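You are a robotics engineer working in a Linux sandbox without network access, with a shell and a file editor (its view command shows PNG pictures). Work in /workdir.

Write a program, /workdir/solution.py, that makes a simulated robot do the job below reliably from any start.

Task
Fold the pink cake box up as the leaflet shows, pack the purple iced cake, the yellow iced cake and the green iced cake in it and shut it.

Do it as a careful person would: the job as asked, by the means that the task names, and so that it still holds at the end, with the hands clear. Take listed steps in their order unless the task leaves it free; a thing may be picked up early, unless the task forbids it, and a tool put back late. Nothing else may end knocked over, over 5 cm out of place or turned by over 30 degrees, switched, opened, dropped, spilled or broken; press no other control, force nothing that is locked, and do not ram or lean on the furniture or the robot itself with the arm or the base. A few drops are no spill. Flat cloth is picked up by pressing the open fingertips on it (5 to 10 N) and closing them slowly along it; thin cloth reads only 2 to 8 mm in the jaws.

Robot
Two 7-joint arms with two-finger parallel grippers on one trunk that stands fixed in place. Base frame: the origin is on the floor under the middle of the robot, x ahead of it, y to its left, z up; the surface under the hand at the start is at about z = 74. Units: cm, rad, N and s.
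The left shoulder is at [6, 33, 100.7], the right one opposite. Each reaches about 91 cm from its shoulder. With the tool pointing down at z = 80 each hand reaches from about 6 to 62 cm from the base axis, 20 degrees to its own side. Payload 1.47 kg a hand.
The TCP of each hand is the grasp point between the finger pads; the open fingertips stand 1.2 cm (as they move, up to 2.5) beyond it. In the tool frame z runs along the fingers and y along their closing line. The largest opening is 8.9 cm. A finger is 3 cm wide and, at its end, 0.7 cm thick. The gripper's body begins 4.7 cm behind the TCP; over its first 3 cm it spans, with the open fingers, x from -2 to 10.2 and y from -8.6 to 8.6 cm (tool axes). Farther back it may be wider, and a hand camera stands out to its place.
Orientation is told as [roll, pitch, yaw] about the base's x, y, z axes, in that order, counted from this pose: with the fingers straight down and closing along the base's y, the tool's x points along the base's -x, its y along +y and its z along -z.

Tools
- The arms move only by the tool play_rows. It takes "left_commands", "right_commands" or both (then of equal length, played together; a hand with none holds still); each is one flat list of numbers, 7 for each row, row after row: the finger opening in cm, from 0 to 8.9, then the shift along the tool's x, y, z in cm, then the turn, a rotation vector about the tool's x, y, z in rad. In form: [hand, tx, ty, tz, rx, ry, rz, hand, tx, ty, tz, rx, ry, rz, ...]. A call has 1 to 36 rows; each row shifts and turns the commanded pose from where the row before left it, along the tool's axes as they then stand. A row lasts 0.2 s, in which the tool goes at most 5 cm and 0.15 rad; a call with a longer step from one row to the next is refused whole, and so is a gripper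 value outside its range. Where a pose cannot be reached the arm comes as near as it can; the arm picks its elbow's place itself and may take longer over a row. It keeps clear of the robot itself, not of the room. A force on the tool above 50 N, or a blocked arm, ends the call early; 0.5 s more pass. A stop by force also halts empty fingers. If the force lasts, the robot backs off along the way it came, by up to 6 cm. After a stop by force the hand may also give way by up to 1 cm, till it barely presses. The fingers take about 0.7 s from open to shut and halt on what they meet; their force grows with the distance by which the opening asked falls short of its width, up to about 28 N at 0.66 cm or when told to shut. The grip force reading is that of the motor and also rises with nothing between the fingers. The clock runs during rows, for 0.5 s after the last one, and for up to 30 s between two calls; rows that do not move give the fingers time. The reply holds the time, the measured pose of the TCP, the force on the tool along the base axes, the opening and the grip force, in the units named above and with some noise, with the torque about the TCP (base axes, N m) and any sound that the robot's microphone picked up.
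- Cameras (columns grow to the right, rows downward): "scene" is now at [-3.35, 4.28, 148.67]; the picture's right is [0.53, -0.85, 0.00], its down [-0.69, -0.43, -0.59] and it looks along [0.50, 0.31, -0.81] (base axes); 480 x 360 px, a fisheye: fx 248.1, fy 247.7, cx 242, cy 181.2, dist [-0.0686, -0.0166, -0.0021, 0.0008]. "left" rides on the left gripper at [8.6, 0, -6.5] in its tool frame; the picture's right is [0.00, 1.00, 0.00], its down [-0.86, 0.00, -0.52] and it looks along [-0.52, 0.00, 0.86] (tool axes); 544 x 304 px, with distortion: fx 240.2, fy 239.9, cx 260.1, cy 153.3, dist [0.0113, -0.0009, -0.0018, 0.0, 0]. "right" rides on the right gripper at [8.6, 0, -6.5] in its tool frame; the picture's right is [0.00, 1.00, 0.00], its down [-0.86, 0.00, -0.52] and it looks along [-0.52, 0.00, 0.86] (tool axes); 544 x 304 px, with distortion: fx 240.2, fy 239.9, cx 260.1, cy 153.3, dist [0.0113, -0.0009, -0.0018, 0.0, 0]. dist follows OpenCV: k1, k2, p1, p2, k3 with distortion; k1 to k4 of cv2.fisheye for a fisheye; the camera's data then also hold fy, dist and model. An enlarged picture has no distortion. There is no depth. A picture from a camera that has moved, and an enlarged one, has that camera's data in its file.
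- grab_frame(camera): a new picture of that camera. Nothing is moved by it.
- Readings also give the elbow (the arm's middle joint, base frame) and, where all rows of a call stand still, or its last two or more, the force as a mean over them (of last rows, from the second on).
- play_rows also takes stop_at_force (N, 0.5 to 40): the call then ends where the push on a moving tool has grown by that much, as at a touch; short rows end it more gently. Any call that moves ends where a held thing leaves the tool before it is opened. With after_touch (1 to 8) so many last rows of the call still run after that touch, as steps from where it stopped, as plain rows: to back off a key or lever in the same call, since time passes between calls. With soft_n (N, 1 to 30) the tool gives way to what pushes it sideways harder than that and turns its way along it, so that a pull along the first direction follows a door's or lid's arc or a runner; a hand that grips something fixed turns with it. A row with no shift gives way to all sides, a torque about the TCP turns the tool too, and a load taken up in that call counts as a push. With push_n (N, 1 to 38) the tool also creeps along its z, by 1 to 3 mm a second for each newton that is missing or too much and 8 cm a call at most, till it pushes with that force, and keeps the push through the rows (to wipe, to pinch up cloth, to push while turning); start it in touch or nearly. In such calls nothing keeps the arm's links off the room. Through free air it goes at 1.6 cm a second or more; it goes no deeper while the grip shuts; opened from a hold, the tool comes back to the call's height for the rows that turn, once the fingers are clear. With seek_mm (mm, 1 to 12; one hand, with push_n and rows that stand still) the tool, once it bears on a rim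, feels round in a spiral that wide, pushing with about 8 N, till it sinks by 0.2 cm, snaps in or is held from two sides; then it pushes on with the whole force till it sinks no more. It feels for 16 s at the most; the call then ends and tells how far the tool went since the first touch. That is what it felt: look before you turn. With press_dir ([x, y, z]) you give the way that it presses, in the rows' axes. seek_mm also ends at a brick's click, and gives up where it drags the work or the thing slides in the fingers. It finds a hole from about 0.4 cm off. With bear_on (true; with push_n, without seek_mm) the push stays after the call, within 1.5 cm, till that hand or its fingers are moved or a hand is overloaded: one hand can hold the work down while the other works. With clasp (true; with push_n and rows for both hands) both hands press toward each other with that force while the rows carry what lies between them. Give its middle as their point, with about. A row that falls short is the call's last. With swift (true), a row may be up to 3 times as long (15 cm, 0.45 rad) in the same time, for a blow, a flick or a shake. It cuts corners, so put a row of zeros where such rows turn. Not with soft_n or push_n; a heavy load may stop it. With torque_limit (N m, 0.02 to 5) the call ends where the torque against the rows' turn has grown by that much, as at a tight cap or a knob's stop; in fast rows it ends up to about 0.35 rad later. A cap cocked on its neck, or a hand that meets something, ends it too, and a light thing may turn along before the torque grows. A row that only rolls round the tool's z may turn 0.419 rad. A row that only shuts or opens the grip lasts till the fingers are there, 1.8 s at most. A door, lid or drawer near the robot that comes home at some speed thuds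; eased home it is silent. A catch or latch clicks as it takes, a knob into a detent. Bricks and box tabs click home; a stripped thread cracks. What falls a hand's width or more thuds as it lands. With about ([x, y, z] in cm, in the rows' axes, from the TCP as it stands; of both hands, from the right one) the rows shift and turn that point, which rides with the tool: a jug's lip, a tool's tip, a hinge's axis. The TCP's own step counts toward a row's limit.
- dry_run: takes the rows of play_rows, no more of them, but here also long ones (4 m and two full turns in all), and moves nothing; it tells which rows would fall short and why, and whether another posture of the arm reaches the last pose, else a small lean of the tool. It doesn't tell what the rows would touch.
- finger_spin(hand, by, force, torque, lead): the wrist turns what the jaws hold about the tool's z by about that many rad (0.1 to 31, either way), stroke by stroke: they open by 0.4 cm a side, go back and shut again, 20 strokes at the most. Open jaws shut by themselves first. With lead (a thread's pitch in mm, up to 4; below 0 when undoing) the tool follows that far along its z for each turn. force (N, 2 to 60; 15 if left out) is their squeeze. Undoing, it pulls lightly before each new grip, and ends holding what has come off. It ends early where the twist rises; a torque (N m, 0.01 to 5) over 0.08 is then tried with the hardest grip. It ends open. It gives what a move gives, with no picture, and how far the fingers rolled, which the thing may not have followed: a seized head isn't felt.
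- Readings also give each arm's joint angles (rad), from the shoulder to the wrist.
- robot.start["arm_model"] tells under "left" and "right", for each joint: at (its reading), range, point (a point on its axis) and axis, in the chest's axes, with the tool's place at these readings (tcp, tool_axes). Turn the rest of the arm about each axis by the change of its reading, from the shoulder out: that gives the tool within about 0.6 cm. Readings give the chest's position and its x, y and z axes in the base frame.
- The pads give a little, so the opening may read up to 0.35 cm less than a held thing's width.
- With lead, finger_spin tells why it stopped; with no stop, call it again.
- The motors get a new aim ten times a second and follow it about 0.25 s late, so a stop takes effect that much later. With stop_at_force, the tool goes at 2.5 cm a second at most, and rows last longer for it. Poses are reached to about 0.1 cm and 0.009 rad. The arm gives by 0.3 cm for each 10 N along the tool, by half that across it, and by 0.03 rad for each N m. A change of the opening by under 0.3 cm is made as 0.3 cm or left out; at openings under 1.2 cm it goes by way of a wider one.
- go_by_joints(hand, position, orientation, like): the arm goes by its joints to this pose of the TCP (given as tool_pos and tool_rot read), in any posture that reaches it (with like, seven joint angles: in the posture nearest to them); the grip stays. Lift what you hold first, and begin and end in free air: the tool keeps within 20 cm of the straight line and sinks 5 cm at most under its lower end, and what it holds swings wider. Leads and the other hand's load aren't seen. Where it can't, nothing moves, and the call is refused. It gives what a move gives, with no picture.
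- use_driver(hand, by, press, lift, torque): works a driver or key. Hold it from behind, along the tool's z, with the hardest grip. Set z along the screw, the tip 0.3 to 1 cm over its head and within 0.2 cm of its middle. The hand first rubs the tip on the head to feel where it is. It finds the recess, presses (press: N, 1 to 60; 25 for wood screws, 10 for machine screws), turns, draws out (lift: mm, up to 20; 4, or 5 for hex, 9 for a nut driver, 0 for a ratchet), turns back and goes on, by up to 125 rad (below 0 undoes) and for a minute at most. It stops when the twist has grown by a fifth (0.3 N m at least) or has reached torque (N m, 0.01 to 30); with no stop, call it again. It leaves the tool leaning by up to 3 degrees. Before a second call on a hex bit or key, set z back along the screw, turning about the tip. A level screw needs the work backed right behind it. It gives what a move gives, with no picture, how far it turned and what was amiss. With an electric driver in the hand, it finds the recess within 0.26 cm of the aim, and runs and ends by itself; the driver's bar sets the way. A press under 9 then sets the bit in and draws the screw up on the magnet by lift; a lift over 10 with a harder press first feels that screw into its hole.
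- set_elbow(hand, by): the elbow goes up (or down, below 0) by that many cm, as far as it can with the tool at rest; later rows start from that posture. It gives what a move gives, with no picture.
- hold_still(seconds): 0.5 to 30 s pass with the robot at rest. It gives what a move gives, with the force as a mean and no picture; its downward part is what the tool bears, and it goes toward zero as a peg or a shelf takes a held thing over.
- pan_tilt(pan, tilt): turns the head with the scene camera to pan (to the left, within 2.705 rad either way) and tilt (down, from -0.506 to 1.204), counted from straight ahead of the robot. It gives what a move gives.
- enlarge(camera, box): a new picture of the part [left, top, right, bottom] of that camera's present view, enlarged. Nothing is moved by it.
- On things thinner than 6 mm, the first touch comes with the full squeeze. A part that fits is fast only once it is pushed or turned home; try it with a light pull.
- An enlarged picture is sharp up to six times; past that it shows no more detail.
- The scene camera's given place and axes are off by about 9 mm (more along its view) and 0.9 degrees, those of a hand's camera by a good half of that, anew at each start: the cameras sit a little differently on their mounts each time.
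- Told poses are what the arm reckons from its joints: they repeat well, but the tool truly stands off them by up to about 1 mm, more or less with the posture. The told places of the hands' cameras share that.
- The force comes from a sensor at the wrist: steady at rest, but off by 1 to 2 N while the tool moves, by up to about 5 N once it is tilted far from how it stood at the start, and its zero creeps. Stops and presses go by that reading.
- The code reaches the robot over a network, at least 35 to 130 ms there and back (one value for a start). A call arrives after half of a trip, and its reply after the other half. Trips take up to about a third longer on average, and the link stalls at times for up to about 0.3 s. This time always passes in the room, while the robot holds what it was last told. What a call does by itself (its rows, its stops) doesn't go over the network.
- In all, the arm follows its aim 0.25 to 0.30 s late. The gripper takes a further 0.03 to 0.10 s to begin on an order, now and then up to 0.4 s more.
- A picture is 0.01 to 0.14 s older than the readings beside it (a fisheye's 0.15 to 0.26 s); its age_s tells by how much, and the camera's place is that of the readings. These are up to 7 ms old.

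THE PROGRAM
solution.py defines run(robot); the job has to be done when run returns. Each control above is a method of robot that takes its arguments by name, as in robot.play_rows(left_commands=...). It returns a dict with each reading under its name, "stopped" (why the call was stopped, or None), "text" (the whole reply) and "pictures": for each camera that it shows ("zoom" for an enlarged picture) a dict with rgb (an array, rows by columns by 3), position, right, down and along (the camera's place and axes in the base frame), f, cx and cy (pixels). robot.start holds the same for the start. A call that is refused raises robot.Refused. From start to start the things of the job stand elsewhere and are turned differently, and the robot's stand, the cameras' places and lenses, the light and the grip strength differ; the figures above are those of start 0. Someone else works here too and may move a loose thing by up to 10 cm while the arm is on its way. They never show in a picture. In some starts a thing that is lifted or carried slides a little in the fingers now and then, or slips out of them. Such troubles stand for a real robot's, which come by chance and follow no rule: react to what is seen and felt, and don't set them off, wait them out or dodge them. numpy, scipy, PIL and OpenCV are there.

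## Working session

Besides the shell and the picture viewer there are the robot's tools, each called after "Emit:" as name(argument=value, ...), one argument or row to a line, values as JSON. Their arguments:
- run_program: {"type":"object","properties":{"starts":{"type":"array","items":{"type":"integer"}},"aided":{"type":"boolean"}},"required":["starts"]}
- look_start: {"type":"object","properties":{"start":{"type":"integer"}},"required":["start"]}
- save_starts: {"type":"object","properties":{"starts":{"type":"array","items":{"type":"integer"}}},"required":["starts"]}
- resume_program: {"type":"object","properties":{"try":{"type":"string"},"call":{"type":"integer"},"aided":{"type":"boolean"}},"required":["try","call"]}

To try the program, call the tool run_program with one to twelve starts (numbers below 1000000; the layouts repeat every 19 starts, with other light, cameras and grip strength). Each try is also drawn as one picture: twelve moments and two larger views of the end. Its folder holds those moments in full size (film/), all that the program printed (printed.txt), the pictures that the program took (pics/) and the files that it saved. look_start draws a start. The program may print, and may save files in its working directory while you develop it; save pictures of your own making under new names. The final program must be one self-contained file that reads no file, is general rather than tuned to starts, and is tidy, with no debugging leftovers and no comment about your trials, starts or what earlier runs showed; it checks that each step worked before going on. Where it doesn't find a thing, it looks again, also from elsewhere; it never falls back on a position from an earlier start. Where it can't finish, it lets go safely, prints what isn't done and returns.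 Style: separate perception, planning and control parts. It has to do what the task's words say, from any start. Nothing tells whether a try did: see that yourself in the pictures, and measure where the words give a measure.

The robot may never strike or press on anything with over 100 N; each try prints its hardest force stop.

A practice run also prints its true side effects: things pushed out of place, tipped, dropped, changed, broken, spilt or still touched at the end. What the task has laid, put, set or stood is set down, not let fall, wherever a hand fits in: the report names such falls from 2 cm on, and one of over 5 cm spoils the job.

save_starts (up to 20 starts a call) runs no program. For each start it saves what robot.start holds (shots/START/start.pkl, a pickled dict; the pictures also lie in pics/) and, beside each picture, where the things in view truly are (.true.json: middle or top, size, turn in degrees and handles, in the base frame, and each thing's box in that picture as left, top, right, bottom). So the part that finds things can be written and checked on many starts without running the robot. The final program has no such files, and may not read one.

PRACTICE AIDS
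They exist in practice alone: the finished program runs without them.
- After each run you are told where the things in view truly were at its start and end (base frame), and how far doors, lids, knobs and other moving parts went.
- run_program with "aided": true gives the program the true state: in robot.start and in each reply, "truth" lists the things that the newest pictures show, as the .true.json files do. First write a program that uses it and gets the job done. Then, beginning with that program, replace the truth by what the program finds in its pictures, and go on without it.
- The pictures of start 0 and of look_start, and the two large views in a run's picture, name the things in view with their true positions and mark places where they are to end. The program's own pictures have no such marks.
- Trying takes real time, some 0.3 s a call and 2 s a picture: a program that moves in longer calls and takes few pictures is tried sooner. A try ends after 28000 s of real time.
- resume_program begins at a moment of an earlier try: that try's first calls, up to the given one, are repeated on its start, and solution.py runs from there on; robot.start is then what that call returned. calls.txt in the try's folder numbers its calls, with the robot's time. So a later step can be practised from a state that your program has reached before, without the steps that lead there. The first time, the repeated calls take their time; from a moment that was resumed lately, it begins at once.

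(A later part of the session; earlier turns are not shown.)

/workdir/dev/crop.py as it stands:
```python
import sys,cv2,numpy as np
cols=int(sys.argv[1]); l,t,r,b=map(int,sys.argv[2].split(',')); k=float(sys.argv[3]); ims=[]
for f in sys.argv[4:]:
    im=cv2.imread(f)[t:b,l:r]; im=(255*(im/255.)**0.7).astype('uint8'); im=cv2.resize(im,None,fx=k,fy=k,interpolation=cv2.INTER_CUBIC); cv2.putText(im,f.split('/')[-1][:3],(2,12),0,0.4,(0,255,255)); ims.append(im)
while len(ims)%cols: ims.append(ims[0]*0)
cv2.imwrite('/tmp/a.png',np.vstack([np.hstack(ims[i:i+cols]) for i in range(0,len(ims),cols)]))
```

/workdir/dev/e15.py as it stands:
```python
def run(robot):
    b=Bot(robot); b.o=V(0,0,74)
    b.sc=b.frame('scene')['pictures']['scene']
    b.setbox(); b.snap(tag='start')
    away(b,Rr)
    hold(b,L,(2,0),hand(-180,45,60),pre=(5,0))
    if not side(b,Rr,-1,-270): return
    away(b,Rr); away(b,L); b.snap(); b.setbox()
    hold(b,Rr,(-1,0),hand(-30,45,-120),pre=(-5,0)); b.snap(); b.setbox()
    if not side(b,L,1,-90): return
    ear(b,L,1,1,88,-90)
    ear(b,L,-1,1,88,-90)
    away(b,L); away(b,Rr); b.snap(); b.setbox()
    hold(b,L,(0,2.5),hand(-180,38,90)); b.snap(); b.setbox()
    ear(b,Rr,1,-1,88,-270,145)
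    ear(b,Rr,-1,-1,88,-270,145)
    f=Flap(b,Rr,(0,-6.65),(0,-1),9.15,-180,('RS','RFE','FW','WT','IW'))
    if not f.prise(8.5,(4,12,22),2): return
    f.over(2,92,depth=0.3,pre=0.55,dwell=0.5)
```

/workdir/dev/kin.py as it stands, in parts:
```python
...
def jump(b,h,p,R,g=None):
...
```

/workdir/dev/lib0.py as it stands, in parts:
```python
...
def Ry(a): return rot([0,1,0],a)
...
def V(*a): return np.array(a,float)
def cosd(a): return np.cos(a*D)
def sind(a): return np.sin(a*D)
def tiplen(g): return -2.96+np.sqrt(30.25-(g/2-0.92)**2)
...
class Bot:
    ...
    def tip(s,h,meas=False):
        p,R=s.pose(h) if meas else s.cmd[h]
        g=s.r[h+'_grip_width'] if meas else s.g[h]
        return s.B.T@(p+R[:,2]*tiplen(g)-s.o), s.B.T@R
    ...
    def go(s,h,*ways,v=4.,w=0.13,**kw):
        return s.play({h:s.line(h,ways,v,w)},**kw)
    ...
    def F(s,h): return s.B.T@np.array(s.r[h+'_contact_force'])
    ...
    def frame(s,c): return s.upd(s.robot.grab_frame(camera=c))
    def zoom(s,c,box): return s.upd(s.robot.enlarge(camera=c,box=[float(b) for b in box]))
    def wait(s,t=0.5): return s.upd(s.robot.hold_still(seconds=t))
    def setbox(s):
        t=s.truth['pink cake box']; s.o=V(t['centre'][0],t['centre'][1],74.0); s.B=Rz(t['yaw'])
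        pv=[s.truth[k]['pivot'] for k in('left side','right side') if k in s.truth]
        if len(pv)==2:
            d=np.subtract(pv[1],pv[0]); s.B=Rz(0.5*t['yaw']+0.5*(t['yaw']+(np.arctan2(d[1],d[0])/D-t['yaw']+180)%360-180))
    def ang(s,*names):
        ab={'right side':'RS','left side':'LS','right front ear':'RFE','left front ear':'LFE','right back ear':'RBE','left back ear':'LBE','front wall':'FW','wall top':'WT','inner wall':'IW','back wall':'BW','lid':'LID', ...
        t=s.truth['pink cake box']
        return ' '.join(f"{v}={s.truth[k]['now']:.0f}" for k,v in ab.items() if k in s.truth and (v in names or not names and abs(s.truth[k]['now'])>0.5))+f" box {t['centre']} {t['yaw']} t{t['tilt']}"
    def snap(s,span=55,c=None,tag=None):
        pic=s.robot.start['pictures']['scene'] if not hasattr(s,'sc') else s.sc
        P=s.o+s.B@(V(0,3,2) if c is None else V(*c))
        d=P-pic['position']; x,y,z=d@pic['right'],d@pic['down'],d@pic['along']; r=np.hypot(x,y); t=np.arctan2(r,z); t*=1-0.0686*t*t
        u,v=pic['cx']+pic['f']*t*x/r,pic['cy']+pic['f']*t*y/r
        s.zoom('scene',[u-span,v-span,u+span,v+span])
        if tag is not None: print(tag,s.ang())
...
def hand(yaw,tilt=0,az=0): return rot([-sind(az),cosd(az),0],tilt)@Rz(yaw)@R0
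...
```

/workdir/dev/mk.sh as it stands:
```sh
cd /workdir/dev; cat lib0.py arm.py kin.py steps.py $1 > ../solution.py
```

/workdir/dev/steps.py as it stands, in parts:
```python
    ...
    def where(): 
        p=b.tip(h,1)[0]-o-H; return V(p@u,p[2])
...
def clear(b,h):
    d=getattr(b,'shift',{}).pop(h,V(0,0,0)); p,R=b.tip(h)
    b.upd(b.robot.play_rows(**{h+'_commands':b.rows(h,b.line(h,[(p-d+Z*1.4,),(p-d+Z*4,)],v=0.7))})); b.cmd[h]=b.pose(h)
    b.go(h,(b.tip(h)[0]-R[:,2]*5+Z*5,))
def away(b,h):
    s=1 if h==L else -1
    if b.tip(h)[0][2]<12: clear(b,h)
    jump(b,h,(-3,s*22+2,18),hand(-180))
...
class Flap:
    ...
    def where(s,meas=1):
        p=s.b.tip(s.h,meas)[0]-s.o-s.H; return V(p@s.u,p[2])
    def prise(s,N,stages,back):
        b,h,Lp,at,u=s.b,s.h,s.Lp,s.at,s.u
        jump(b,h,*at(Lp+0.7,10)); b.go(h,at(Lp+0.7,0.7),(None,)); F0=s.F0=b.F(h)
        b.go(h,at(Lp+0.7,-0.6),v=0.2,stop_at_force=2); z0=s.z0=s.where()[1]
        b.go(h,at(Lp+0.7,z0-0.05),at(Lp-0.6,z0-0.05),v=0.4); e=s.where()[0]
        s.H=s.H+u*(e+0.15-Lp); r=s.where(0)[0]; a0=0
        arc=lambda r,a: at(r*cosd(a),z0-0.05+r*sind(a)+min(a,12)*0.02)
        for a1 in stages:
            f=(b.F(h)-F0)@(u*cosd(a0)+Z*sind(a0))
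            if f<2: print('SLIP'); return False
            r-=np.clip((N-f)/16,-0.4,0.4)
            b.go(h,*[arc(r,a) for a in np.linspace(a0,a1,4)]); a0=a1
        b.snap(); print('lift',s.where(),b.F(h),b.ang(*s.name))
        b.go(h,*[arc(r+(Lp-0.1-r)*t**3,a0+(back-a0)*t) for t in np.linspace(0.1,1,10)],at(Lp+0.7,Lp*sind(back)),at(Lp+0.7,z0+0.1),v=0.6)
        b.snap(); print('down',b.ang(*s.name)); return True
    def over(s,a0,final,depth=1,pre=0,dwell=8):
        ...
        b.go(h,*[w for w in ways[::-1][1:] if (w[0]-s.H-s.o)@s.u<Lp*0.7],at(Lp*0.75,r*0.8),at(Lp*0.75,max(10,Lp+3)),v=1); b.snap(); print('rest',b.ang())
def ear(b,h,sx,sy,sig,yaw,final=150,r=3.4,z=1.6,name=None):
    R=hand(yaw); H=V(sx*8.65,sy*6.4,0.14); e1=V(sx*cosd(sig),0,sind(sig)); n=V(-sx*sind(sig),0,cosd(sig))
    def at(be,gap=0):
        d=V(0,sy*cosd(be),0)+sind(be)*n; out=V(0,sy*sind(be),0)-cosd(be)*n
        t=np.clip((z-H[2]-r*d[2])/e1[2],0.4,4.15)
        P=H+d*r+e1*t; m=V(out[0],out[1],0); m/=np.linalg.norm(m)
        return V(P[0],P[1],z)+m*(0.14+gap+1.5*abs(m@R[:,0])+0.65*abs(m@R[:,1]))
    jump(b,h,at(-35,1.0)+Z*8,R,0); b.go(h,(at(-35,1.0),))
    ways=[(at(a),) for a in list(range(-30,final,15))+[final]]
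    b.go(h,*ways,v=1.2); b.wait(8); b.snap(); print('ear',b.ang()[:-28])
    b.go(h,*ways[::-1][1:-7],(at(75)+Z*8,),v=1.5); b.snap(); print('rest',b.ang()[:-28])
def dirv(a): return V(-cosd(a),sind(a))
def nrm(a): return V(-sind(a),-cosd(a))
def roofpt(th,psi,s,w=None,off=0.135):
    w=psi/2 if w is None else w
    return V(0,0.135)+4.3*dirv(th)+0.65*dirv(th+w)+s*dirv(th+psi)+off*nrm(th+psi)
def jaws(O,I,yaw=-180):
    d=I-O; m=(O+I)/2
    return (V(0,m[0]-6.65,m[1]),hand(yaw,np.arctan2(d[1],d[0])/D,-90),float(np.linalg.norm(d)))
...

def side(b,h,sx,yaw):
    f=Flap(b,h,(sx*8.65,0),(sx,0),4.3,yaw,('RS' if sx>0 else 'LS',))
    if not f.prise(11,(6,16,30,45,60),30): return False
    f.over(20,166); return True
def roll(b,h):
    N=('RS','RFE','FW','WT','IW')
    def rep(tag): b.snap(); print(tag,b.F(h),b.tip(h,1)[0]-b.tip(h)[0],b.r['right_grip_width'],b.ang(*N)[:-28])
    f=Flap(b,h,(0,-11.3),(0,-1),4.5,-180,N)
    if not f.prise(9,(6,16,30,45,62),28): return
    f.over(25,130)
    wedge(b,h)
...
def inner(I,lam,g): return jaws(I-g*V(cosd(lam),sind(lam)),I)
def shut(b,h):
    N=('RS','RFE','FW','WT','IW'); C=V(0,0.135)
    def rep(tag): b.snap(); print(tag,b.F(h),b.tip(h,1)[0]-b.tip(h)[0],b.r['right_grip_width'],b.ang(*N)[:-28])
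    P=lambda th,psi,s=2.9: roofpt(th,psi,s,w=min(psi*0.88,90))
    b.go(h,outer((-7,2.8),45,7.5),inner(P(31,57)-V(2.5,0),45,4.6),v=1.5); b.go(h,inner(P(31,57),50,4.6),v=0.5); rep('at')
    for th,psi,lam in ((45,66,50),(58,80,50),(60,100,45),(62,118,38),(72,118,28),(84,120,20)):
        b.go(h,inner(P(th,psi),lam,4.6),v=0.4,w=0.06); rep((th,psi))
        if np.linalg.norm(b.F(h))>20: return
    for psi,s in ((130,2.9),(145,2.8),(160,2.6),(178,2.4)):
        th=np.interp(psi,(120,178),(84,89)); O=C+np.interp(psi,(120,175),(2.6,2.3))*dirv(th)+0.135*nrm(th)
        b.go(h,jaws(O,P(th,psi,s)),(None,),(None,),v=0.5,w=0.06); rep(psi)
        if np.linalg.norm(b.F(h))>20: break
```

View /tmp/a.png

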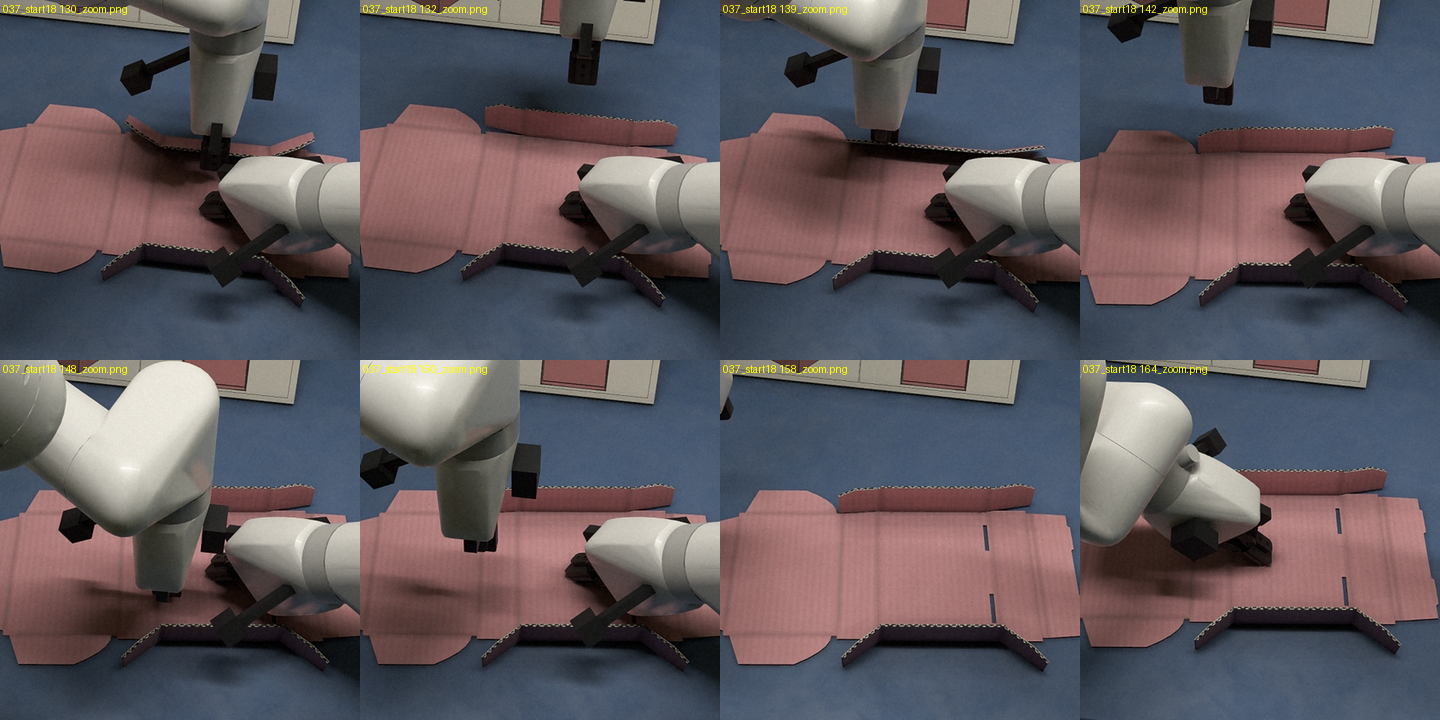

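```bash
cd /workdir; python - <<'EOF'
s=open('dev/steps.py').read()
i=s.index("def ear("); j=s.index("def dirv(")
s=s[:i]+'''def ear(b,h,sx,sy,yaw,final=150,r=3.4,z=0.5):
    R=hand(yaw); H=V(sx*8.65,sy*6.4,z); nm=('R' if sx>0 else 'L'); nm=(nm+'S',nm+('BE' if sy>0 else 'FE'))
    def at(be,gap=0,up=0):
        d=V(-sx*sind(be),sy*cosd(be),0); m=V(sx*cosd(be),sy*sind(be),0); lean=np.interp(be,(45,90),(8,0))
        return (H+d*r+m*(0.14+gap+1.5*abs(m@R[:,0])+(1.15+0.016*lean)*abs(m@R[:,1]))+Z*(up+0.02*lean),hand(yaw,lean,90-90*sx),0)
    jump(b,h,*at(-30,0.6,8)); b.go(h,at(-30,0.6))
    ways=[at(a) for a in list(range(-30,final,15))+[final]]
    b.go(h,*ways,v=1.2); b.wait(8); b.snap(); print('ear',b.F(h),b.ang(*nm)[:-28],end=' ')
    b.go(h,*ways[::-1][1:-8],at(80),at(80,0,8),v=1.5); b.snap(); print('rest',b.ang()[:-28])
'''+s[j:]
i=s.index("def side("); j=s.index("def roll(")
s=s[:i]+'''def side(b,h,sx,yaw,goal=149):
    f=Flap(b,h,(sx*8.65,0),(sx,0),4.3,yaw,('RS' if sx>0 else 'LS',))
    if not f.prise(11,(6,16,30,45,60),30): return False
    at=f.at; r=3.3; P=lambda a: at(r*cosd(a)+0.15*sind(a),r*sind(a)+0.14-0.15*cosd(a))
    b.go(h,*[at(4.3*cosd(a)+0.18,max(4.3*sind(a)-1,0.2)) for a in range(20,81,10)],*[P(a) for a in range(90,151,10)],v=0.8); a=150
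    for k in range(5):
        w=f.where(); got=np.arctan2(w[1]-0.135,w[0])/D+0.5
        if got>goal-1.5 or np.linalg.norm(b.F(h))>25: break
        a+=min(8,1.3*(goal-got)); b.go(h,P(a),v=0.3)
    b.wait(8); b.snap(); print('over',a,got,b.F(h),b.ang(*f.name))
    b.go(h,*[P(x) for x in np.linspace(a,88,7)],at(0.5,4.5),at(0.5,10),v=0.8); b.snap(); print('rest',b.ang()); return True
'''+s[j:]
s=s.replace("""        b.snap(); print('lift',s.where(),b.F(h),b.ang(*s.name))\n""","").replace("b.snap(); print('down',b.ang(*s.name)); return True","return True")
open('dev/steps.py','w').write(s)
s=open('dev/e15.py').read()
s=s.replace(",88,",",")
open('dev/e15.py','w').write(s)
EOF
sh dev/mk.sh e15.py
```

```text
(no output)
```

Emit:
resume_program(
  try="011_start18",
  call=45,
  aided=true,
)

```text
start 18: the program ran to its end; ended at 314 s after 118 calls; force stops 0; side effects: cake box is still touched; picture: runs/038_start18/film.png
truly, at the start (base frame, cm): pink cake box middle [47.5, 12.4, 74.1], turned -70.0 degrees; purple iced cake middle [45.3, 31.1, 75.2], turned -51.0 degrees; pink cake box inside top [47.7, 12.4, 74.3], turned -70.0 degrees; yellow iced cake middle [38.7, 41.2, 75.2], turned -82.0 degrees; green iced cake middle [50.7, -7.1, 75.2], turned -174.0 degrees; pink cake box left back ear middle [52.0, 25.5, 74.1], turned to 0.0 degrees (shut 90.0, open 0.0); pink cake box left side middle [43.8, 22.5, 74.1], turned to 0.0 degrees (shut 90.0, open 0.0); pink cake box left lid wing middle [60.5, 27.6, 74.1], turned to 0.0 degrees (shut 90.0, open 0.0); pink cake box right front ear middle [42.8, -0.9, 74.1], turned to -0.0 degrees (shut 90.0, open 0.0); pink cake box left front ear middle [35.3, 19.4, 74.1], turned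 to -0.0 degrees (shut 90.0, open 0.0); pink cake box right side middle [51.3, 2.2, 74.1], turned to 0.0 degrees (shut 90.0, open 0.0); pink cake box front wall middle [39.2, 9.3, 74.1], turned to -0.0 degrees (shut 90.0, open 0.0); pink cake box wall top middle [36.9, 8.5, 74.1], turned to -0.0 degrees (shut 90.0, open 0.0); pink cake box inner wall middle [34.6, 7.6, 74.1], turned to 0.0 degrees (shut 90.0, open 0.0); pink cake box right back ear middle [59.5, 5.3, 74.1], turned to 0.0 degrees (shut 90.0, open 0.0); pink cake box back wall middle [55.8, 15.4, 74.1], turned to -0.0 degrees (shut 90.0, open 0.0)
truly, at the end (base frame, cm): pink cake box middle [48.3, 3.2, 74.1], turned 0.0 degrees; purple iced cake middle [47.9, 41.0, 75.2], turned -51.0 degrees; pink cake box inside top [48.3, 3.3, 74.3], turned 0.0 degrees; yellow iced cake middle [38.7, 41.2, 75.2], turned -82.0 degrees; green iced cake middle [30.9, -28.0, 75.2], turned -174.0 degrees; pink cake box back wall middle [48.3, 12.0, 74.1], turned to 0.2 degrees (shut 90.0, open 0.0); pink cake box right back ear middle [54.7, 9.6, 76.4], turned to 86.3 degrees (shut 90.0, open 0.0); pink cake box left back ear middle [42.0, 9.7, 76.5], turned to 85.8 degrees (shut 90.0, open 0.0); pink cake box right side middle [57.1, 3.2, 76.3], turned to 86.1 degrees (shut 90.0, open 0.0); pink cake box left side middle [39.5, 3.2, 76.3], turned to 85.7 degrees (shut 90.0, open 0.0); pink cake box inner wall middle [48.3, -8.6, 79.1], turned to 1.4 degrees (shut 90.0, open 0.0); pink cake box wall top middle [48.3, -6.9, 77.3], turned to 1.4 degrees (shut 90.0, open 0.0); pink cake box front wall middle [48.3, -5.1, 75.6], turned to 42.6 degrees (shut 90.0, open 0.0); pink cake box right front ear middle [54.4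, -3.5, 76.5], turned to 82.1 degrees (shut 90.0, open 0.0); pink cake box left front ear middle [42.2, -3.5, 76.5], turned to 82.0 degrees (shut 90.0, open 0.0); pink cake box lid middle [48.3, 20.3, 74.2], turned to -0.1 degrees (shut 90.0, open 0.0)
truly, parts that move: pink cake box left back ear turns from 90 (shut) to 0 (open) degrees: 0 at the start, -57.3 to 146 on the way, 85.8 at the end; pink cake box left side turns from 90 (shut) to 0 (open) degrees: 0 at the start, 0 to 154.1 on the way, 85.7 at the end; pink cake box left lid wing turns from 90 (shut) to 0 (open) degrees: 0 at the start, 0 to 0.1 on the way, 0 at the end; pink cake box right front ear turns from 90 (shut) to 0 (open) degrees: -0 at the start, -70.3 to 138.1 on the way, 82.1 at the end; pink cake box left front ear turns from 90 (shut) to 0 (open) degrees: -0 at the start, -57.3 to 138.6 on the way, 82 at the end; pink cake box right side turns from 90 (shut) to 0 (open) degrees: 0 at the start, 0 to 158.1 on the way, 86.1 at the end; pink cake box front wall turns from 90 (shut) to 0 (open) degrees: -0 at the start, -0 to 85.2 on the way, 42.6 at the end; pink cake box wall top turns from 90 (shut) to 0 (open) degrees: -0 at the start, -0 to 10.9 on the way, 1.4 at the end
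start  box [48.2, 3.1, 74.2] 0.0 t0
hold [ 3.7 -0.4 28.7]
over 163.83007642194514 148.27074138971125 [-3.6 -1.5  7.7] LS=154 box [48.2, 3.1, 74.1] 0.0 t0
rest LS=91 LFE=-30 LBE=-30 box [48.2, 3.1, 74.1] 0.0 t0
hold [-4.1   0.39 30.  ]
over 177.86503809149923 147.5778224017755 [5.1 1.5 8.8] RS=158 box [48.2, 3.1, 74.1] 0.0 t0
rest RS=94 LS=91 RFE=-38 LFE=-30 RBE=-38 LBE=-30 box [48.2, 3.1, 74.1] 0.0 t0
ear [ 0.2  0.3 -0.1] RS=87 RBE=146  rest RS=87 LS=91 RFE=-38 LFE=-30 RBE=86 LBE=-30 
ear [1.  0.2 0.2] LS=88 LBE=146  rest RS=87 LS=87 RFE=-38 LFE=-30 RBE=86 LBE=86 
hold [-0.6 -1.  29.2]
ear [-0.3 -0.1  0. ] RS=89 RFE=138  rest RS=89 LS=87 RFE=81 LFE=-30 RBE=86 LBE=86 
ear [ 0.5 -0.1 -0.3] LS=88 LFE=139  rest RS=89 LS=88 RFE=81 LFE=82 RBE=86 LBE=86 
jump right [0.4  0.1  0.   2.25 0.24 0.74 0.22] [0.297, 0.099, 0.101, 2.251, 0.223, 0.737, 0.236] None low 85.04290592329939 85.04290592329939 86.73181763876548
over [-0.09  8.26] [-0.6 -1.1 -0.5] RS=86 RFE=89 FW=85 WT=7 IW=6 box [48.3, 3.2, 74.1] 0.0 t0
rest RS=86 LS=86 RFE=82 LFE=82 RBE=86 LBE=86 FW=43 WT=1 IW=1 box [48.3, 3.2, 74.1] 0.0 t0
```

```bash
cd /workdir; python - <<'EOF'
s=open('dev/steps.py').read()
i=s.index("def shut(")
s=s[:i]+'''def shut(b,h):
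    N=('RS','RFE','LFE','FW','WT','IW'); C=V(0,0.135)
    def rep(tag): b.snap(); print(tag,b.F(h),(b.tip(h,1)[0]-b.tip(h)[0])[1:],b.r['right_grip_width'],b.ang(*N)[:-28])
    P=lambda th,psi,s=2.9,lam=0: roofpt(th,psi,s,w=min(psi*0.8,88),off=0.135+0.65*max(0,sind(th+psi+lam)))
    jump(b,h,*inner(P(45,0,2.9,60)+V(-3,0),60,4.4))
    b.go(h,*[inner(P(th,th/8,2.9,58),58,4.4) for th in (45,60,75,90)],v=0.6); rep('up')
    for th,psi,lam in ((91,35,58),(91,60,52),(91,85,40),(90,110,25)):
        b.go(h,inner(P(th,psi,2.9,lam),lam,4.4),v=0.4,w=0.06); rep((th,psi))
        if np.linalg.norm(b.F(h))>20: return
    for psi,s in ((130,2.9),(145,2.8),(160,2.6),(178,2.4)):
        th=89; O=C+np.interp(psi,(120,175),(2.6,2.3))*dirv(th)+0.135*nrm(th)
        b.go(h,jaws(O,P(th,psi,s)),(None,),(None,),v=0.5,w=0.06); rep(psi)
        if np.linalg.norm(b.F(h))>20: break
'''
s=s.replace("goal=149","goal=144")
open('dev/steps.py','w').write(s)
EOF
cat > dev/e14.py <<'EOF'
def run(robot):
    b=Bot(robot); b.o=V(0,0,74); b.g[L]=0; b.g[Rr]=3
    b.sc=b.frame('scene')['pictures']['scene']
    b.setbox(); b.snap(tag='start')
    shut(b,Rr)
EOF
sh dev/mk.sh e14.py; tail -2 runs/038_start18/calls.txt
```

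```text
162 313.9 s play_rows
163 313.9 s enlarge
```

Emit:
resume_program(
  try="038_start18",
  call=162,
  aided=true,
)

```text
start 18: the program ran to its end; ended at 336 s after 23 calls; force stops 0; side effects: cake box is still touched; cake box roll is still touched; cake box inner is still touched; picture: runs/039_start18/film.png
truly, at the start (base frame, cm): pink cake box middle [47.5, 12.4, 74.1], turned -70.0 degrees; purple iced cake middle [45.3, 31.1, 75.2], turned -51.0 degrees; pink cake box inside top [47.7, 12.4, 74.3], turned -70.0 degrees; yellow iced cake middle [38.7, 41.2, 75.2], turned -82.0 degrees; green iced cake middle [50.7, -7.1, 75.2], turned -174.0 degrees; pink cake box left back ear middle [52.0, 25.5, 74.1], turned to 0.0 degrees (shut 90.0, open 0.0); pink cake box left side middle [43.8, 22.5, 74.1], turned to 0.0 degrees (shut 90.0, open 0.0); pink cake box left lid wing middle [60.5, 27.6, 74.1], turned to 0.0 degrees (shut 90.0, open 0.0); pink cake box right front ear middle [42.8, -0.9, 74.1], turned to -0.0 degrees (shut 90.0, open 0.0); pink cake box left front ear middle [35.3, 19.4, 74.1], turned to -0.0 degrees (shut 90.0, open 0.0); pink cake box right side middle [51.3, 2.2, 74.1], turned to 0.0 degrees (shut 90.0, open 0.0); pink cake box front wall middle [39.2, 9.3, 74.1], turned to -0.0 degrees (shut 90.0, open 0.0); pink cake box wall top middle [36.9, 8.5, 74.1], turned to -0.0 degrees (shut 90.0, open 0.0); pink cake box inner wall middle [34.6, 7.6, 74.1], turned to 0.0 degrees (shut 90.0, open 0.0); pink cake box right back ear middle [59.5, 5.3, 74.1], turned to 0.0 degrees (shut 90.0, open 0.0); pink cake box back wall middle [55.8, 15.4, 74.1], turned to -0.0 degrees (shut 90.0, open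 0.0)
truly, at the end (base frame, cm): pink cake box middle [48.4, 3.2, 74.1], turned 0.0 degrees; purple iced cake middle [47.9, 41.0, 75.2], turned -51.0 degrees; pink cake box inside top [48.4, 3.4, 74.3], turned 0.0 degrees; yellow iced cake middle [38.7, 41.2, 75.2], turned -82.0 degrees; green iced cake middle [30.9, -28.0, 75.2], turned -174.0 degrees; pink cake box wall top middle [48.4, -3.1, 78.8], turned to 11.6 degrees (shut 90.0, open 0.0); pink cake box inner wall middle [48.4, -2.4, 81.1], turned to 4.1 degrees (shut 90.0, open 0.0); pink cake box front wall middle [48.4, -3.3, 76.3], turned to 93.0 degrees (shut 90.0, open 0.0); pink cake box back wall middle [48.4, 12.0, 74.1], turned to 0.2 degrees (shut 90.0, open 0.0); pink cake box right back ear middle [54.8, 9.7, 76.5], turned to 86.3 degrees (shut 90.0, open 0.0); pink cake box left front ear middle [41.8, -1.7, 76.6], turned to 120.7 degrees (shut 90.0, open 0.0); pink cake box left back ear middle [41.9, 9.7, 76.6], turned to 85.8 degrees (shut 90.0, open 0.0); pink cake box right front ear middle [55.0, -1.5, 76.5], turned to 125.3 degrees (shut 90.0, open 0.0); pink cake box right side middle [57.2, 3.2, 76.3], turned to 83.6 degrees (shut 90.0, open 0.0); pink cake box left side middle [39.4, 3.2, 76.3], turned to 82.9 degrees (shut 90.0, open 0.0); pink cake box lid middle [48.3, 20.3, 74.2], turned to -0.1 degrees (shut 90.0, open 0.0)
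truly, parts that move: pink cake box left back ear turns from 90 (shut) to 0 (open) degrees: 0 at the start, -57.3 to 146 on the way, 85.8 at the end; pink cake box left side turns from 90 (shut) to 0 (open) degrees: 0 at the start, 0 to 154.1 on the way, 82.9 at the end; pink cake box left lid wing turns from 90 (shut) to 0 (open) degrees: 0 at the start, 0 to 0.1 on the way, 0 at the end; pink cake box right front ear turns from 90 (shut) to 0 (open) degrees: -0 at the start, -70.3 to 138.1 on the way, 125.3 at the end; pink cake box left front ear turns from 90 (shut) to 0 (open) degrees: -0 at the start, -57.3 to 138.6 on the way, 120.7 at the end; pink cake box right side turns from 90 (shut) to 0 (open) degrees: 0 at the start, 0 to 158.1 on the way, 83.6 at the end; pink cake box front wall turns from 90 (shut) to 0 (open) degrees: -0 at the start, -0 to 93 on the way, 93 at the end; pink cake box wall top turns from 90 (shut) to 0 (open) degrees: -0 at the start, -3.1 to 11.6 on the way, 11.6 at the end
start RS=86 LS=86 RFE=82 LFE=82 RBE=86 LBE=86 FW=43 WT=1 IW=1 box [48.3, 3.2, 74.1] 0.0 t0
up [-0.09 -3.6  -0.7 ] [-0.02  0.02] 4.41 RS=85 RFE=86 LFE=85 FW=65 WT=-0 IW=0 
(91, 35) [-0.39 -4.7   0.4 ] [-0.21  0.07] 4.41 RS=85 RFE=88 LFE=88 FW=82 WT=-0 IW=0 
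(91, 60) [-1.78 -7.21  6.5 ] [-0.34  0.38] 4.55 RS=85 RFE=90 LFE=90 FW=91 WT=-3 IW=-2 
  (left)(91, 85) [-0.68 -7.2   1.5 ] [-0.18  0.15] 4.47 RS=85 RFE=90 LFE=90 FW=91 WT=-1 IW=-1 
(90, 110) [ 0.61 -3.1   1.8 ] [0.13 0.17] 4.44 RS=85 RFE=88 LFE=88 FW=79 WT=1 IW=0 
130 [-0.59 -3.1  -1.9 ] [-0.02 -0.22] 3.13 RS=85 RFE=89 LFE=89 FW=88 WT=1 IW=1 
145 [-2.48 -5.91  1.5 ] [-0.13 -0.09] 2.55 RS=85 RFE=89 LFE=92 FW=91 WT=5 IW=1 
160 [-3.88 -7.51  4.6 ] [-0.17  0.03] 2.03 RS=84 RFE=89 LFE=108 FW=92 WT=8 IW=2 
178 [-3.58 -8.61  6.2 ] [-0.31  0.14] 1.28 RS=84 RFE=89 LFE=121 FW=93 WT=12 IW=4
```

```bash
cd /workdir; python dev/crop.py 4 240,90,480,380 1.4 $(ls runs/039_start18/pics/*zoom.png | tail -9 | head -8)
```

```text
(no output)
```

View /tmp/a.png

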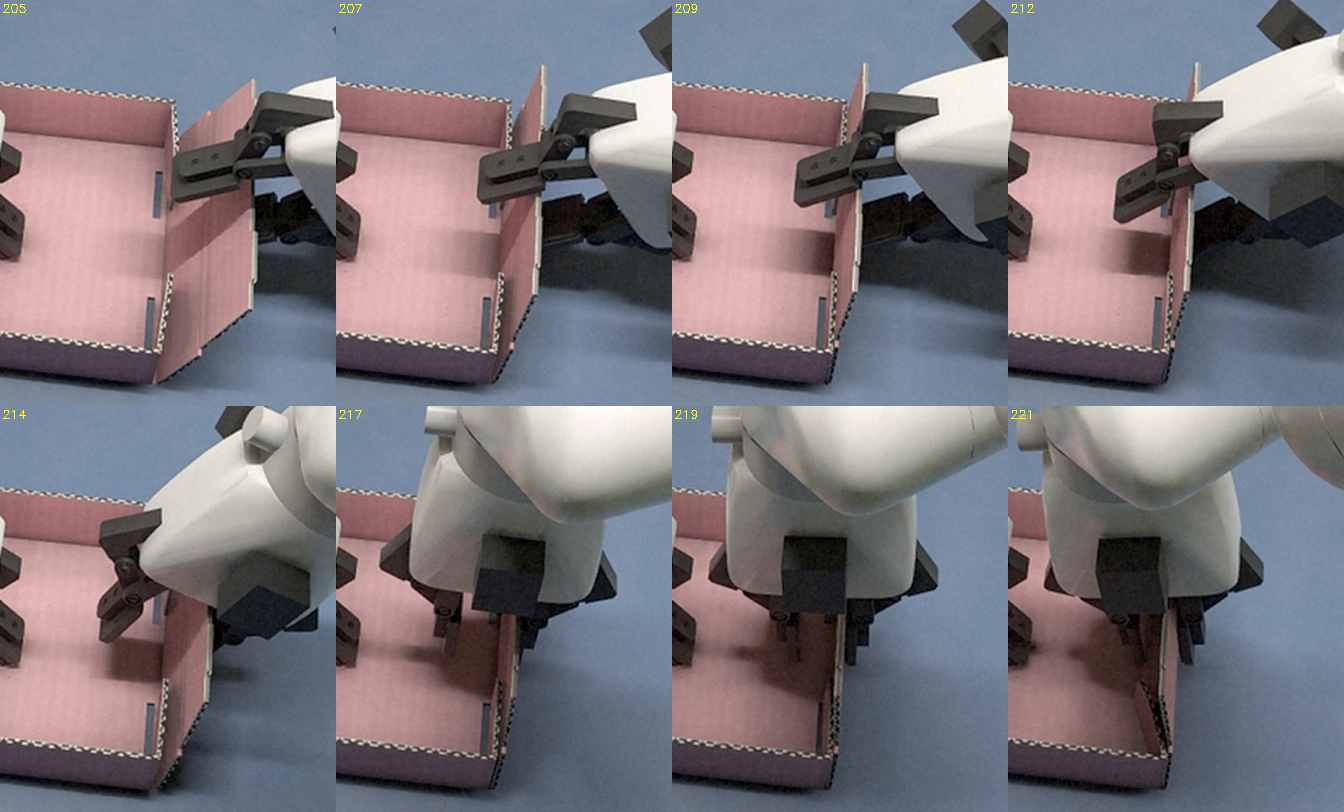

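```bash
cd /workdir; python - <<'EOF'
s=open('dev/steps.py').read()
s=s.replace("    jump(b,h,*inner(P(45,0,2.9,60)+V(-3,0),60,4.4))\n","    jump(b,h,*inner(V(-11,12),55,4.4)); b.go(h,inner(V(-11,5.2),58,4.4))\n")
open('dev/steps.py','w').write(s)
EOF
sh dev/mk.sh e14.py
```

```text
(no output)
```

Emit:
resume_program(
  try="038_start18",
  call=162,
  aided=true,
)

```text
start 18: the program ran to its end; ended at 337 s after 23 calls; force stops 0; side effects: cake box is still touched; cake box front is still touched; cake box inner is still touched; picture: runs/040_start18/film.png
truly, at the start (base frame, cm): pink cake box middle [47.5, 12.4, 74.1], turned -70.0 degrees; purple iced cake middle [45.3, 31.1, 75.2], turned -51.0 degrees; pink cake box inside top [47.7, 12.4, 74.3], turned -70.0 degrees; yellow iced cake middle [38.7, 41.2, 75.2], turned -82.0 degrees; green iced cake middle [50.7, -7.1, 75.2], turned -174.0 degrees; pink cake box left back ear middle [52.0, 25.5, 74.1], turned to 0.0 degrees (shut 90.0, open 0.0); pink cake box left side middle [43.8, 22.5, 74.1], turned to 0.0 degrees (shut 90.0, open 0.0); pink cake box left lid wing middle [60.5, 27.6, 74.1], turned to 0.0 degrees (shut 90.0, open 0.0); pink cake box right front ear middle [42.8, -0.9, 74.1], turned to -0.0 degrees (shut 90.0, open 0.0); pink cake box left front ear middle [35.3, 19.4, 74.1], turned to -0.0 degrees (shut 90.0, open 0.0); pink cake box right side middle [51.3, 2.2, 74.1], turned to 0.0 degrees (shut 90.0, open 0.0); pink cake box front wall middle [39.2, 9.3, 74.1], turned to -0.0 degrees (shut 90.0, open 0.0); pink cake box wall top middle [36.9, 8.5, 74.1], turned to -0.0 degrees (shut 90.0, open 0.0); pink cake box inner wall middle [34.6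, 7.6, 74.1], turned to 0.0 degrees (shut 90.0, open 0.0); pink cake box right back ear middle [59.5, 5.3, 74.1], turned to 0.0 degrees (shut 90.0, open 0.0); pink cake box back wall middle [55.8, 15.4, 74.1], turned to -0.0 degrees (shut 90.0, open 0.0)
truly, at the end (base frame, cm): pink cake box middle [48.3, 3.2, 74.1], turned 0.0 degrees; purple iced cake middle [47.9, 41.0, 75.2], turned -51.0 degrees; pink cake box inside top [48.3, 3.3, 74.3], turned 0.0 degrees; yellow iced cake middle [38.7, 41.2, 75.2], turned -82.0 degrees; green iced cake middle [30.9, -28.0, 75.2], turned -174.0 degrees; pink cake box wall top middle [48.3, -3.1, 78.4], turned to 97.6 degrees (shut 90.0, open 0.0); pink cake box inner wall middle [48.3, -1.9, 76.4], turned to 57.0 degrees (shut 90.0, open 0.0); pink cake box front wall middle [48.3, -3.5, 76.3], turned to 90.6 degrees (shut 90.0, open 0.0); pink cake box back wall middle [48.3, 12.0, 74.1], turned to 0.3 degrees (shut 90.0, open 0.0); pink cake box right back ear middle [54.6, 9.7, 76.3], turned to 86.3 degrees (shut 90.0, open 0.0); pink cake box left front ear middle [42.4, -3.1, 76.3], turned to 90.1 degrees (shut 90.0, open 0.0); pink cake box right front ear middle [54.3, -3.1, 76.3], turned to 90.1 degrees (shut 90.0, open 0.0); pink cake box left back ear middle [42.1, 9.7, 76.3], turned to 85.8 degrees (shut 90.0, open 0.0); pink cake box right side middle [57.0, 3.2, 76.3], turned to 90.1 degrees (shut 90.0, open 0.0); pink cake box left side middle [39.7, 3.2, 76.3], turned to 90.0 degrees (shut 90.0, open 0.0); pink cake box lid middle [48.4, 20.3, 74.2], turned to -0.1 degrees (shut 90.0, open 0.0)
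truly, parts that move: pink cake box left back ear turns from 90 (shut) to 0 (open) degrees: 0 at the start, 0 to 85.8 on the way, 85.8 at the end; pink cake box left side turns from 90 (shut) to 0 (open) degrees: 0 at the start, 0 to 90 on the way, 90 at the end; pink cake box left lid wing turns from 90 (shut) to 0 (open) degrees: 0 at the start, 0 to 0 on the way, 0 at the end; pink cake box right front ear turns from 90 (shut) to 0 (open) degrees: -0 at the start, -0 to 96.9 on the way, 90.1 at the end; pink cake box left front ear turns from 90 (shut) to 0 (open) degrees: -0 at the start, -0 to 97.1 on the way, 90.1 at the end; pink cake box right side turns from 90 (shut) to 0 (open) degrees: 0 at the start, 0 to 90.1 on the way, 90.1 at the end; pink cake box front wall turns from 90 (shut) to 0 (open) degrees: -0 at the start, -0 to 90.9 on the way, 90.6 at the end; pink cake box wall top turns from 90 (shut) to 0 (open) degrees: -0 at the start, -0 to 98.3 on the way, 97.6 at the end
start RS=86 LS=86 RFE=82 LFE=82 RBE=86 LBE=86 FW=43 WT=1 IW=1 box [48.3, 3.2, 74.1] 0.0 t0
up [ 0.31 -3.   -1.4 ] [-0.07  0.01] 4.35 RS=85 RFE=90 LFE=90 FW=91 WT=5 IW=4 
(91, 35) [-1.48 -5.7   1.2 ] [-0.24  0.05] 4.41 RS=85 RFE=91 LFE=91 FW=91 WT=20 IW=13 
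(91, 60) [-2.18 -7.41  4.7 ] [-0.36  0.25] 4.47 RS=85 RFE=94 LFE=94 FW=91 WT=40 IW=13 
(91, 85) [ 0.51 -5.1   3.4 ] [-0.22  0.31] 4.47 RS=85 RFE=96 LFE=96 FW=91 WT=65 IW=13 
(90, 110) [ 0.  -1.4  4.7] [0.1 0.4] 4.44 RS=89 RFE=97 LFE=97 FW=91 WT=86 IW=13 
130 [-0.1 -0.7  3.5] [0.02 0.18] 3.07 RS=90 RFE=90 LFE=90 FW=91 WT=98 IW=24 
145 [-1.49 -2.1   5.9 ] [-0.02  0.29] 2.67 RS=90 RFE=90 LFE=90 FW=91 WT=98 IW=38 
160 [-3.49 -4.21 10.5 ] [-0.14  0.42] 2.12 RS=90 RFE=90 LFE=90 FW=91 WT=98 IW=56 
178 [-2.79 -2.01 10.4 ] [0.22 0.54] 2.2 RS=90 RFE=90 LFE=90 FW=91 WT=98 IW=57
```

```bash
cd /workdir; tail -9 runs/040_start18/calls.txt | tr '\n' ';'; cat > dev/e14.py <<'EOF'
def run(robot):
    b=Bot(robot); b.o=V(0,0,74); b.g[L]=0; h=Rr
    b.sc=b.frame('scene')['pictures']['scene']
    b.setbox(); b.snap(tag='start')
    N=('RS','RFE','LFE','FW','WT','IW')
    def rep(tag): b.snap(); print(tag,b.F(h),(b.tip(h,1)[0])[1:],b.r['right_grip_width'],b.r['right_gripper_force'],b.ang(*N)[:-28])
    J=lambda g,z: jaws(V(-0.135,z),V(g-0.135,z))
    b.go(h,J(2.8,1.3),v=0.4); rep('low')
    b.go(h,J(2.2,1.3),(None,),(None,),v=0.4); rep('a')
    b.go(h,J(1.6,1.7),(None,),(None,),v=0.4); rep('b')
    b.go(h,J(0.9,1.9)[:2]+(0,),(None,),(None,),v=0.4); rep('c')
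    b.go(h,J(0.9,1.0)[:2]+(0,),(None,),(None,),v=0.2); rep('d')
    b.go(h,J(0.9,1.3)[:2]+(0,),J(3,1.3),J(3,8),v=1); rep('e')
EOF
sh dev/mk.sh e14.py
```

```text
177 329.2 s enlarge;178 331.6 s play_rows;179 331.6 s enlarge;180 333.8 s play_rows;181 333.9 s enlarge;182 335.8 s play_rows;183 335.8 s enlarge;184 337.2 s play_rows;185 337.2 s enlarge;
```

Emit:
resume_program(
  try="040_start18",
  call=180,
  aided=true,
)

```text
start 18: the program ran to its end; ended at 345 s after 14 calls; force stops 0; side effects: cake box is still touched; picture: runs/041_start18/film.png
truly, at the start (base frame, cm): pink cake box middle [47.5, 12.4, 74.1], turned -70.0 degrees; purple iced cake middle [45.3, 31.1, 75.2], turned -51.0 degrees; pink cake box inside top [47.7, 12.4, 74.3], turned -70.0 degrees; yellow iced cake middle [38.7, 41.2, 75.2], turned -82.0 degrees; green iced cake middle [50.7, -7.1, 75.2], turned -174.0 degrees; pink cake box left back ear middle [52.0, 25.5, 74.1], turned to 0.0 degrees (shut 90.0, open 0.0); pink cake box left side middle [43.8, 22.5, 74.1], turned to 0.0 degrees (shut 90.0, open 0.0); pink cake box left lid wing middle [60.5, 27.6, 74.1], turned to 0.0 degrees (shut 90.0, open 0.0); pink cake box right front ear middle [42.8, -0.9, 74.1], turned to -0.0 degrees (shut 90.0, open 0.0); pink cake box left front ear middle [35.3, 19.4, 74.1], turned to -0.0 degrees (shut 90.0, open 0.0); pink cake box right side middle [51.3, 2.2, 74.1], turned to 0.0 degrees (shut 90.0, open 0.0); pink cake box front wall middle [39.2, 9.3, 74.1], turned to -0.0 degrees (shut 90.0, open 0.0); pink cake box wall top middle [36.9, 8.5, 74.1], turned to -0.0 degrees (shut 90.0, open 0.0); pink cake box inner wall middle [34.6, 7.6, 74.1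], turned to 0.0 degrees (shut 90.0, open 0.0); pink cake box right back ear middle [59.5, 5.3, 74.1], turned to 0.0 degrees (shut 90.0, open 0.0); pink cake box back wall middle [55.8, 15.4, 74.1], turned to -0.0 degrees (shut 90.0, open 0.0)
truly, at the end (base frame, cm): pink cake box middle [48.3, 3.2, 74.1], turned 0.0 degrees; purple iced cake middle [47.9, 41.0, 75.2], turned -51.0 degrees; pink cake box inside top [48.3, 3.4, 74.3], turned 0.0 degrees; yellow iced cake middle [38.7, 41.2, 75.2], turned -82.0 degrees; green iced cake middle [30.9, -28.0, 75.2], turned -174.0 degrees; pink cake box back wall middle [48.3, 12.0, 74.1], turned to 0.4 degrees (shut 90.0, open 0.0); pink cake box wall top middle [48.3, -3.2, 78.5], turned to 80.8 degrees (shut 90.0, open 0.0); pink cake box right back ear middle [54.5, 9.7, 76.3], turned to 86.3 degrees (shut 90.0, open 0.0); pink cake box left back ear middle [42.1, 9.7, 76.3], turned to 85.8 degrees (shut 90.0, open 0.0); pink cake box inner wall middle [48.3, -2.8, 76.4], turned to 98.1 degrees (shut 90.0, open 0.0); pink cake box front wall middle [48.3, -3.5, 76.3], turned to 89.4 degrees (shut 90.0, open 0.0); pink cake box right side middle [57.0, 3.2, 76.3], turned to 90.1 degrees (shut 90.0, open 0.0); pink cake box left side middle [39.7, 3.2, 76.3], turned to 90.0 degrees (shut 90.0, open 0.0); pink cake box left front ear middle [42.3, -3.1, 76.3], turned to 89.5 degrees (shut 90.0, open 0.0); pink cake box right front ear middle [54.2, -3.2, 76.3], turned to 89.5 degrees (shut 90.0, open 0.0); pink cake box lid middle [48.4, 20.3, 74.2], turned to -0.3 degrees (shut 90.0, open 0.0)
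truly, parts that move: pink cake box left back ear turns from 90 (shut) to 0 (open) degrees: 0 at the start, 0 to 85.8 on the way, 85.8 at the end; pink cake box left side turns from 90 (shut) to 0 (open) degrees: 0 at the start, 0 to 90 on the way, 90 at the end; pink cake box left lid wing turns from 90 (shut) to 0 (open) degrees: 0 at the start, 0 to 0 on the way, 0 at the end; pink cake box right front ear turns from 90 (shut) to 0 (open) degrees: -0 at the start, -0 to 96.9 on the way, 89.5 at the end; pink cake box left front ear turns from 90 (shut) to 0 (open) degrees: -0 at the start, -0 to 97.1 on the way, 89.5 at the end; pink cake box right side turns from 90 (shut) to 0 (open) degrees: 0 at the start, 0 to 90.1 on the way, 90.1 at the end; pink cake box front wall turns from 90 (shut) to 0 (open) degrees: -0 at the start, -0 to 90.9 on the way, 89.4 at the end; pink cake box wall top turns from 90 (shut) to 0 (open) degrees: -0 at the start, -0 to 98.3 on the way, 80.8 at the end
start RS=90 LS=90 RFE=90 LFE=90 RBE=86 LBE=86 FW=91 WT=98 IW=38 box [48.3, 3.2, 74.1] 0.0 t0
low [1.1 0.4 2.5] [-5.58  1.14] 2.55 0.0 RS=90 RFE=90 LFE=90 FW=90 WT=97 IW=51 
a [ 1.3 -0.6  2.2] [-5.65  1.08] 2.35 3.4 RS=90 RFE=90 LFE=90 FW=89 WT=97 IW=59 
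b [ 3.5  2.9 -5.3] [-5.82  1.13] 2.12 15.7 RS=90 RFE=90 LFE=90 FW=88 WT=90 IW=70 
c [ 0.4 -1.  -4.8] [-6.38  1.3 ] 0.93 21.9 RS=90 RFE=90 LFE=90 FW=90 WT=71 IW=109 
d [-7.9 -5.8 11.8] [-6.37  1.29] 0.93 22.0 RS=90 RFE=90 LFE=90 FW=90 WT=72 IW=108 
  TEXT heard: click, click
e [ 0.   0.4 -0.2] [-5.29  7.77] 3.04 0.2 RS=90 RFE=90 LFE=90 FW=89 WT=81 IW=98
```

```bash
cd /workdir
cat dev/cam.py; tail -1 runs/041_start18/calls.txt; cat > dev/e14.py <<'EOF'
def run(robot):
    b=Bot(robot); b.o=V(0,0,74); b.g[L]=0; h=Rr
    b.sc=b.frame('scene')['pictures']['scene']
    b.setbox(); b.snap(tag='start')
    away(b,Rr); b.shift={}; clear(b,L)
    R=hand(-180)@Ry(31.2); p=V(0,19,24)-R@V(8.6,0,-6.5)+R[:,2]*tiplen(0)
    jump(b,L,p,R,0); b.frame('left'); b.zoom('left',[110,0,414,304])
    for k,t in b.truth.items():
        if 'pivot' in t: print(k,t['pivot'],t['centre'],t.get('size'))
    away(b,L); b.snap(tag='end')
EOF
sh dev/mk.sh e14.py
```

```text
import numpy as np, json, cv2
def load(f):
    c=json.load(open(f[:-4]+'.json')); c['rgb']=cv2.imread(f)[...,::-1].copy()
    for k in('position','right','down','along'): c[k]=np.array(c[k])
    return c
def project(c,P):
    d=np.asarray(P,float)-c['position']; x,y,z=d@c['right'],d@c['down'],d@c['along']
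    z=np.maximum(z,1e-6); a,b=x/z,y/z; r2=a*a+b*b
    if c.get('model')=='fisheye':
        r=np.sqrt(r2)+1e-12;t=np.arctan(r);k=c['dist'];s=t*(1+k[0]*t**2+k[1]*t**4+k[2]*t**6+k[3]*t**8)/r;a,b=a*s,b*s
    elif c.get('dist') is not None:
        k1,k2,p1,p2,k3=c['dist'];s=1+k1*r2+k2*r2**2+k3*r2**3
        a,b=a*s+2*p1*a*b+p2*(r2+2*a*a),b*s+p1*(r2+2*b*b)+2*p2*a*b
    return np.stack([c['f']*a+c['cx'],c.get('fy',c['f'])*b+c['cy']],-1)
def ortho(c,o,yaw,xr,yr,z,s):
    X,Y=np.meshgrid(np.arange(xr[0],xr[1],1/s),np.arange(yr[1],yr[0],-1/s))
    ca,sa=np.cos(yaw),np.sin(yaw)
    P=np.stack([o[0]+ca*X-sa*Y,o[1]+sa*X+ca*Y,0*X+z],-1)
    uv=project(c,P).astype(np.float32)
    return cv2.remap(c['rgb'],uv[...,0],uv[...,1],cv2.INTER_CUBIC)
194 345.2 s enlarge
```

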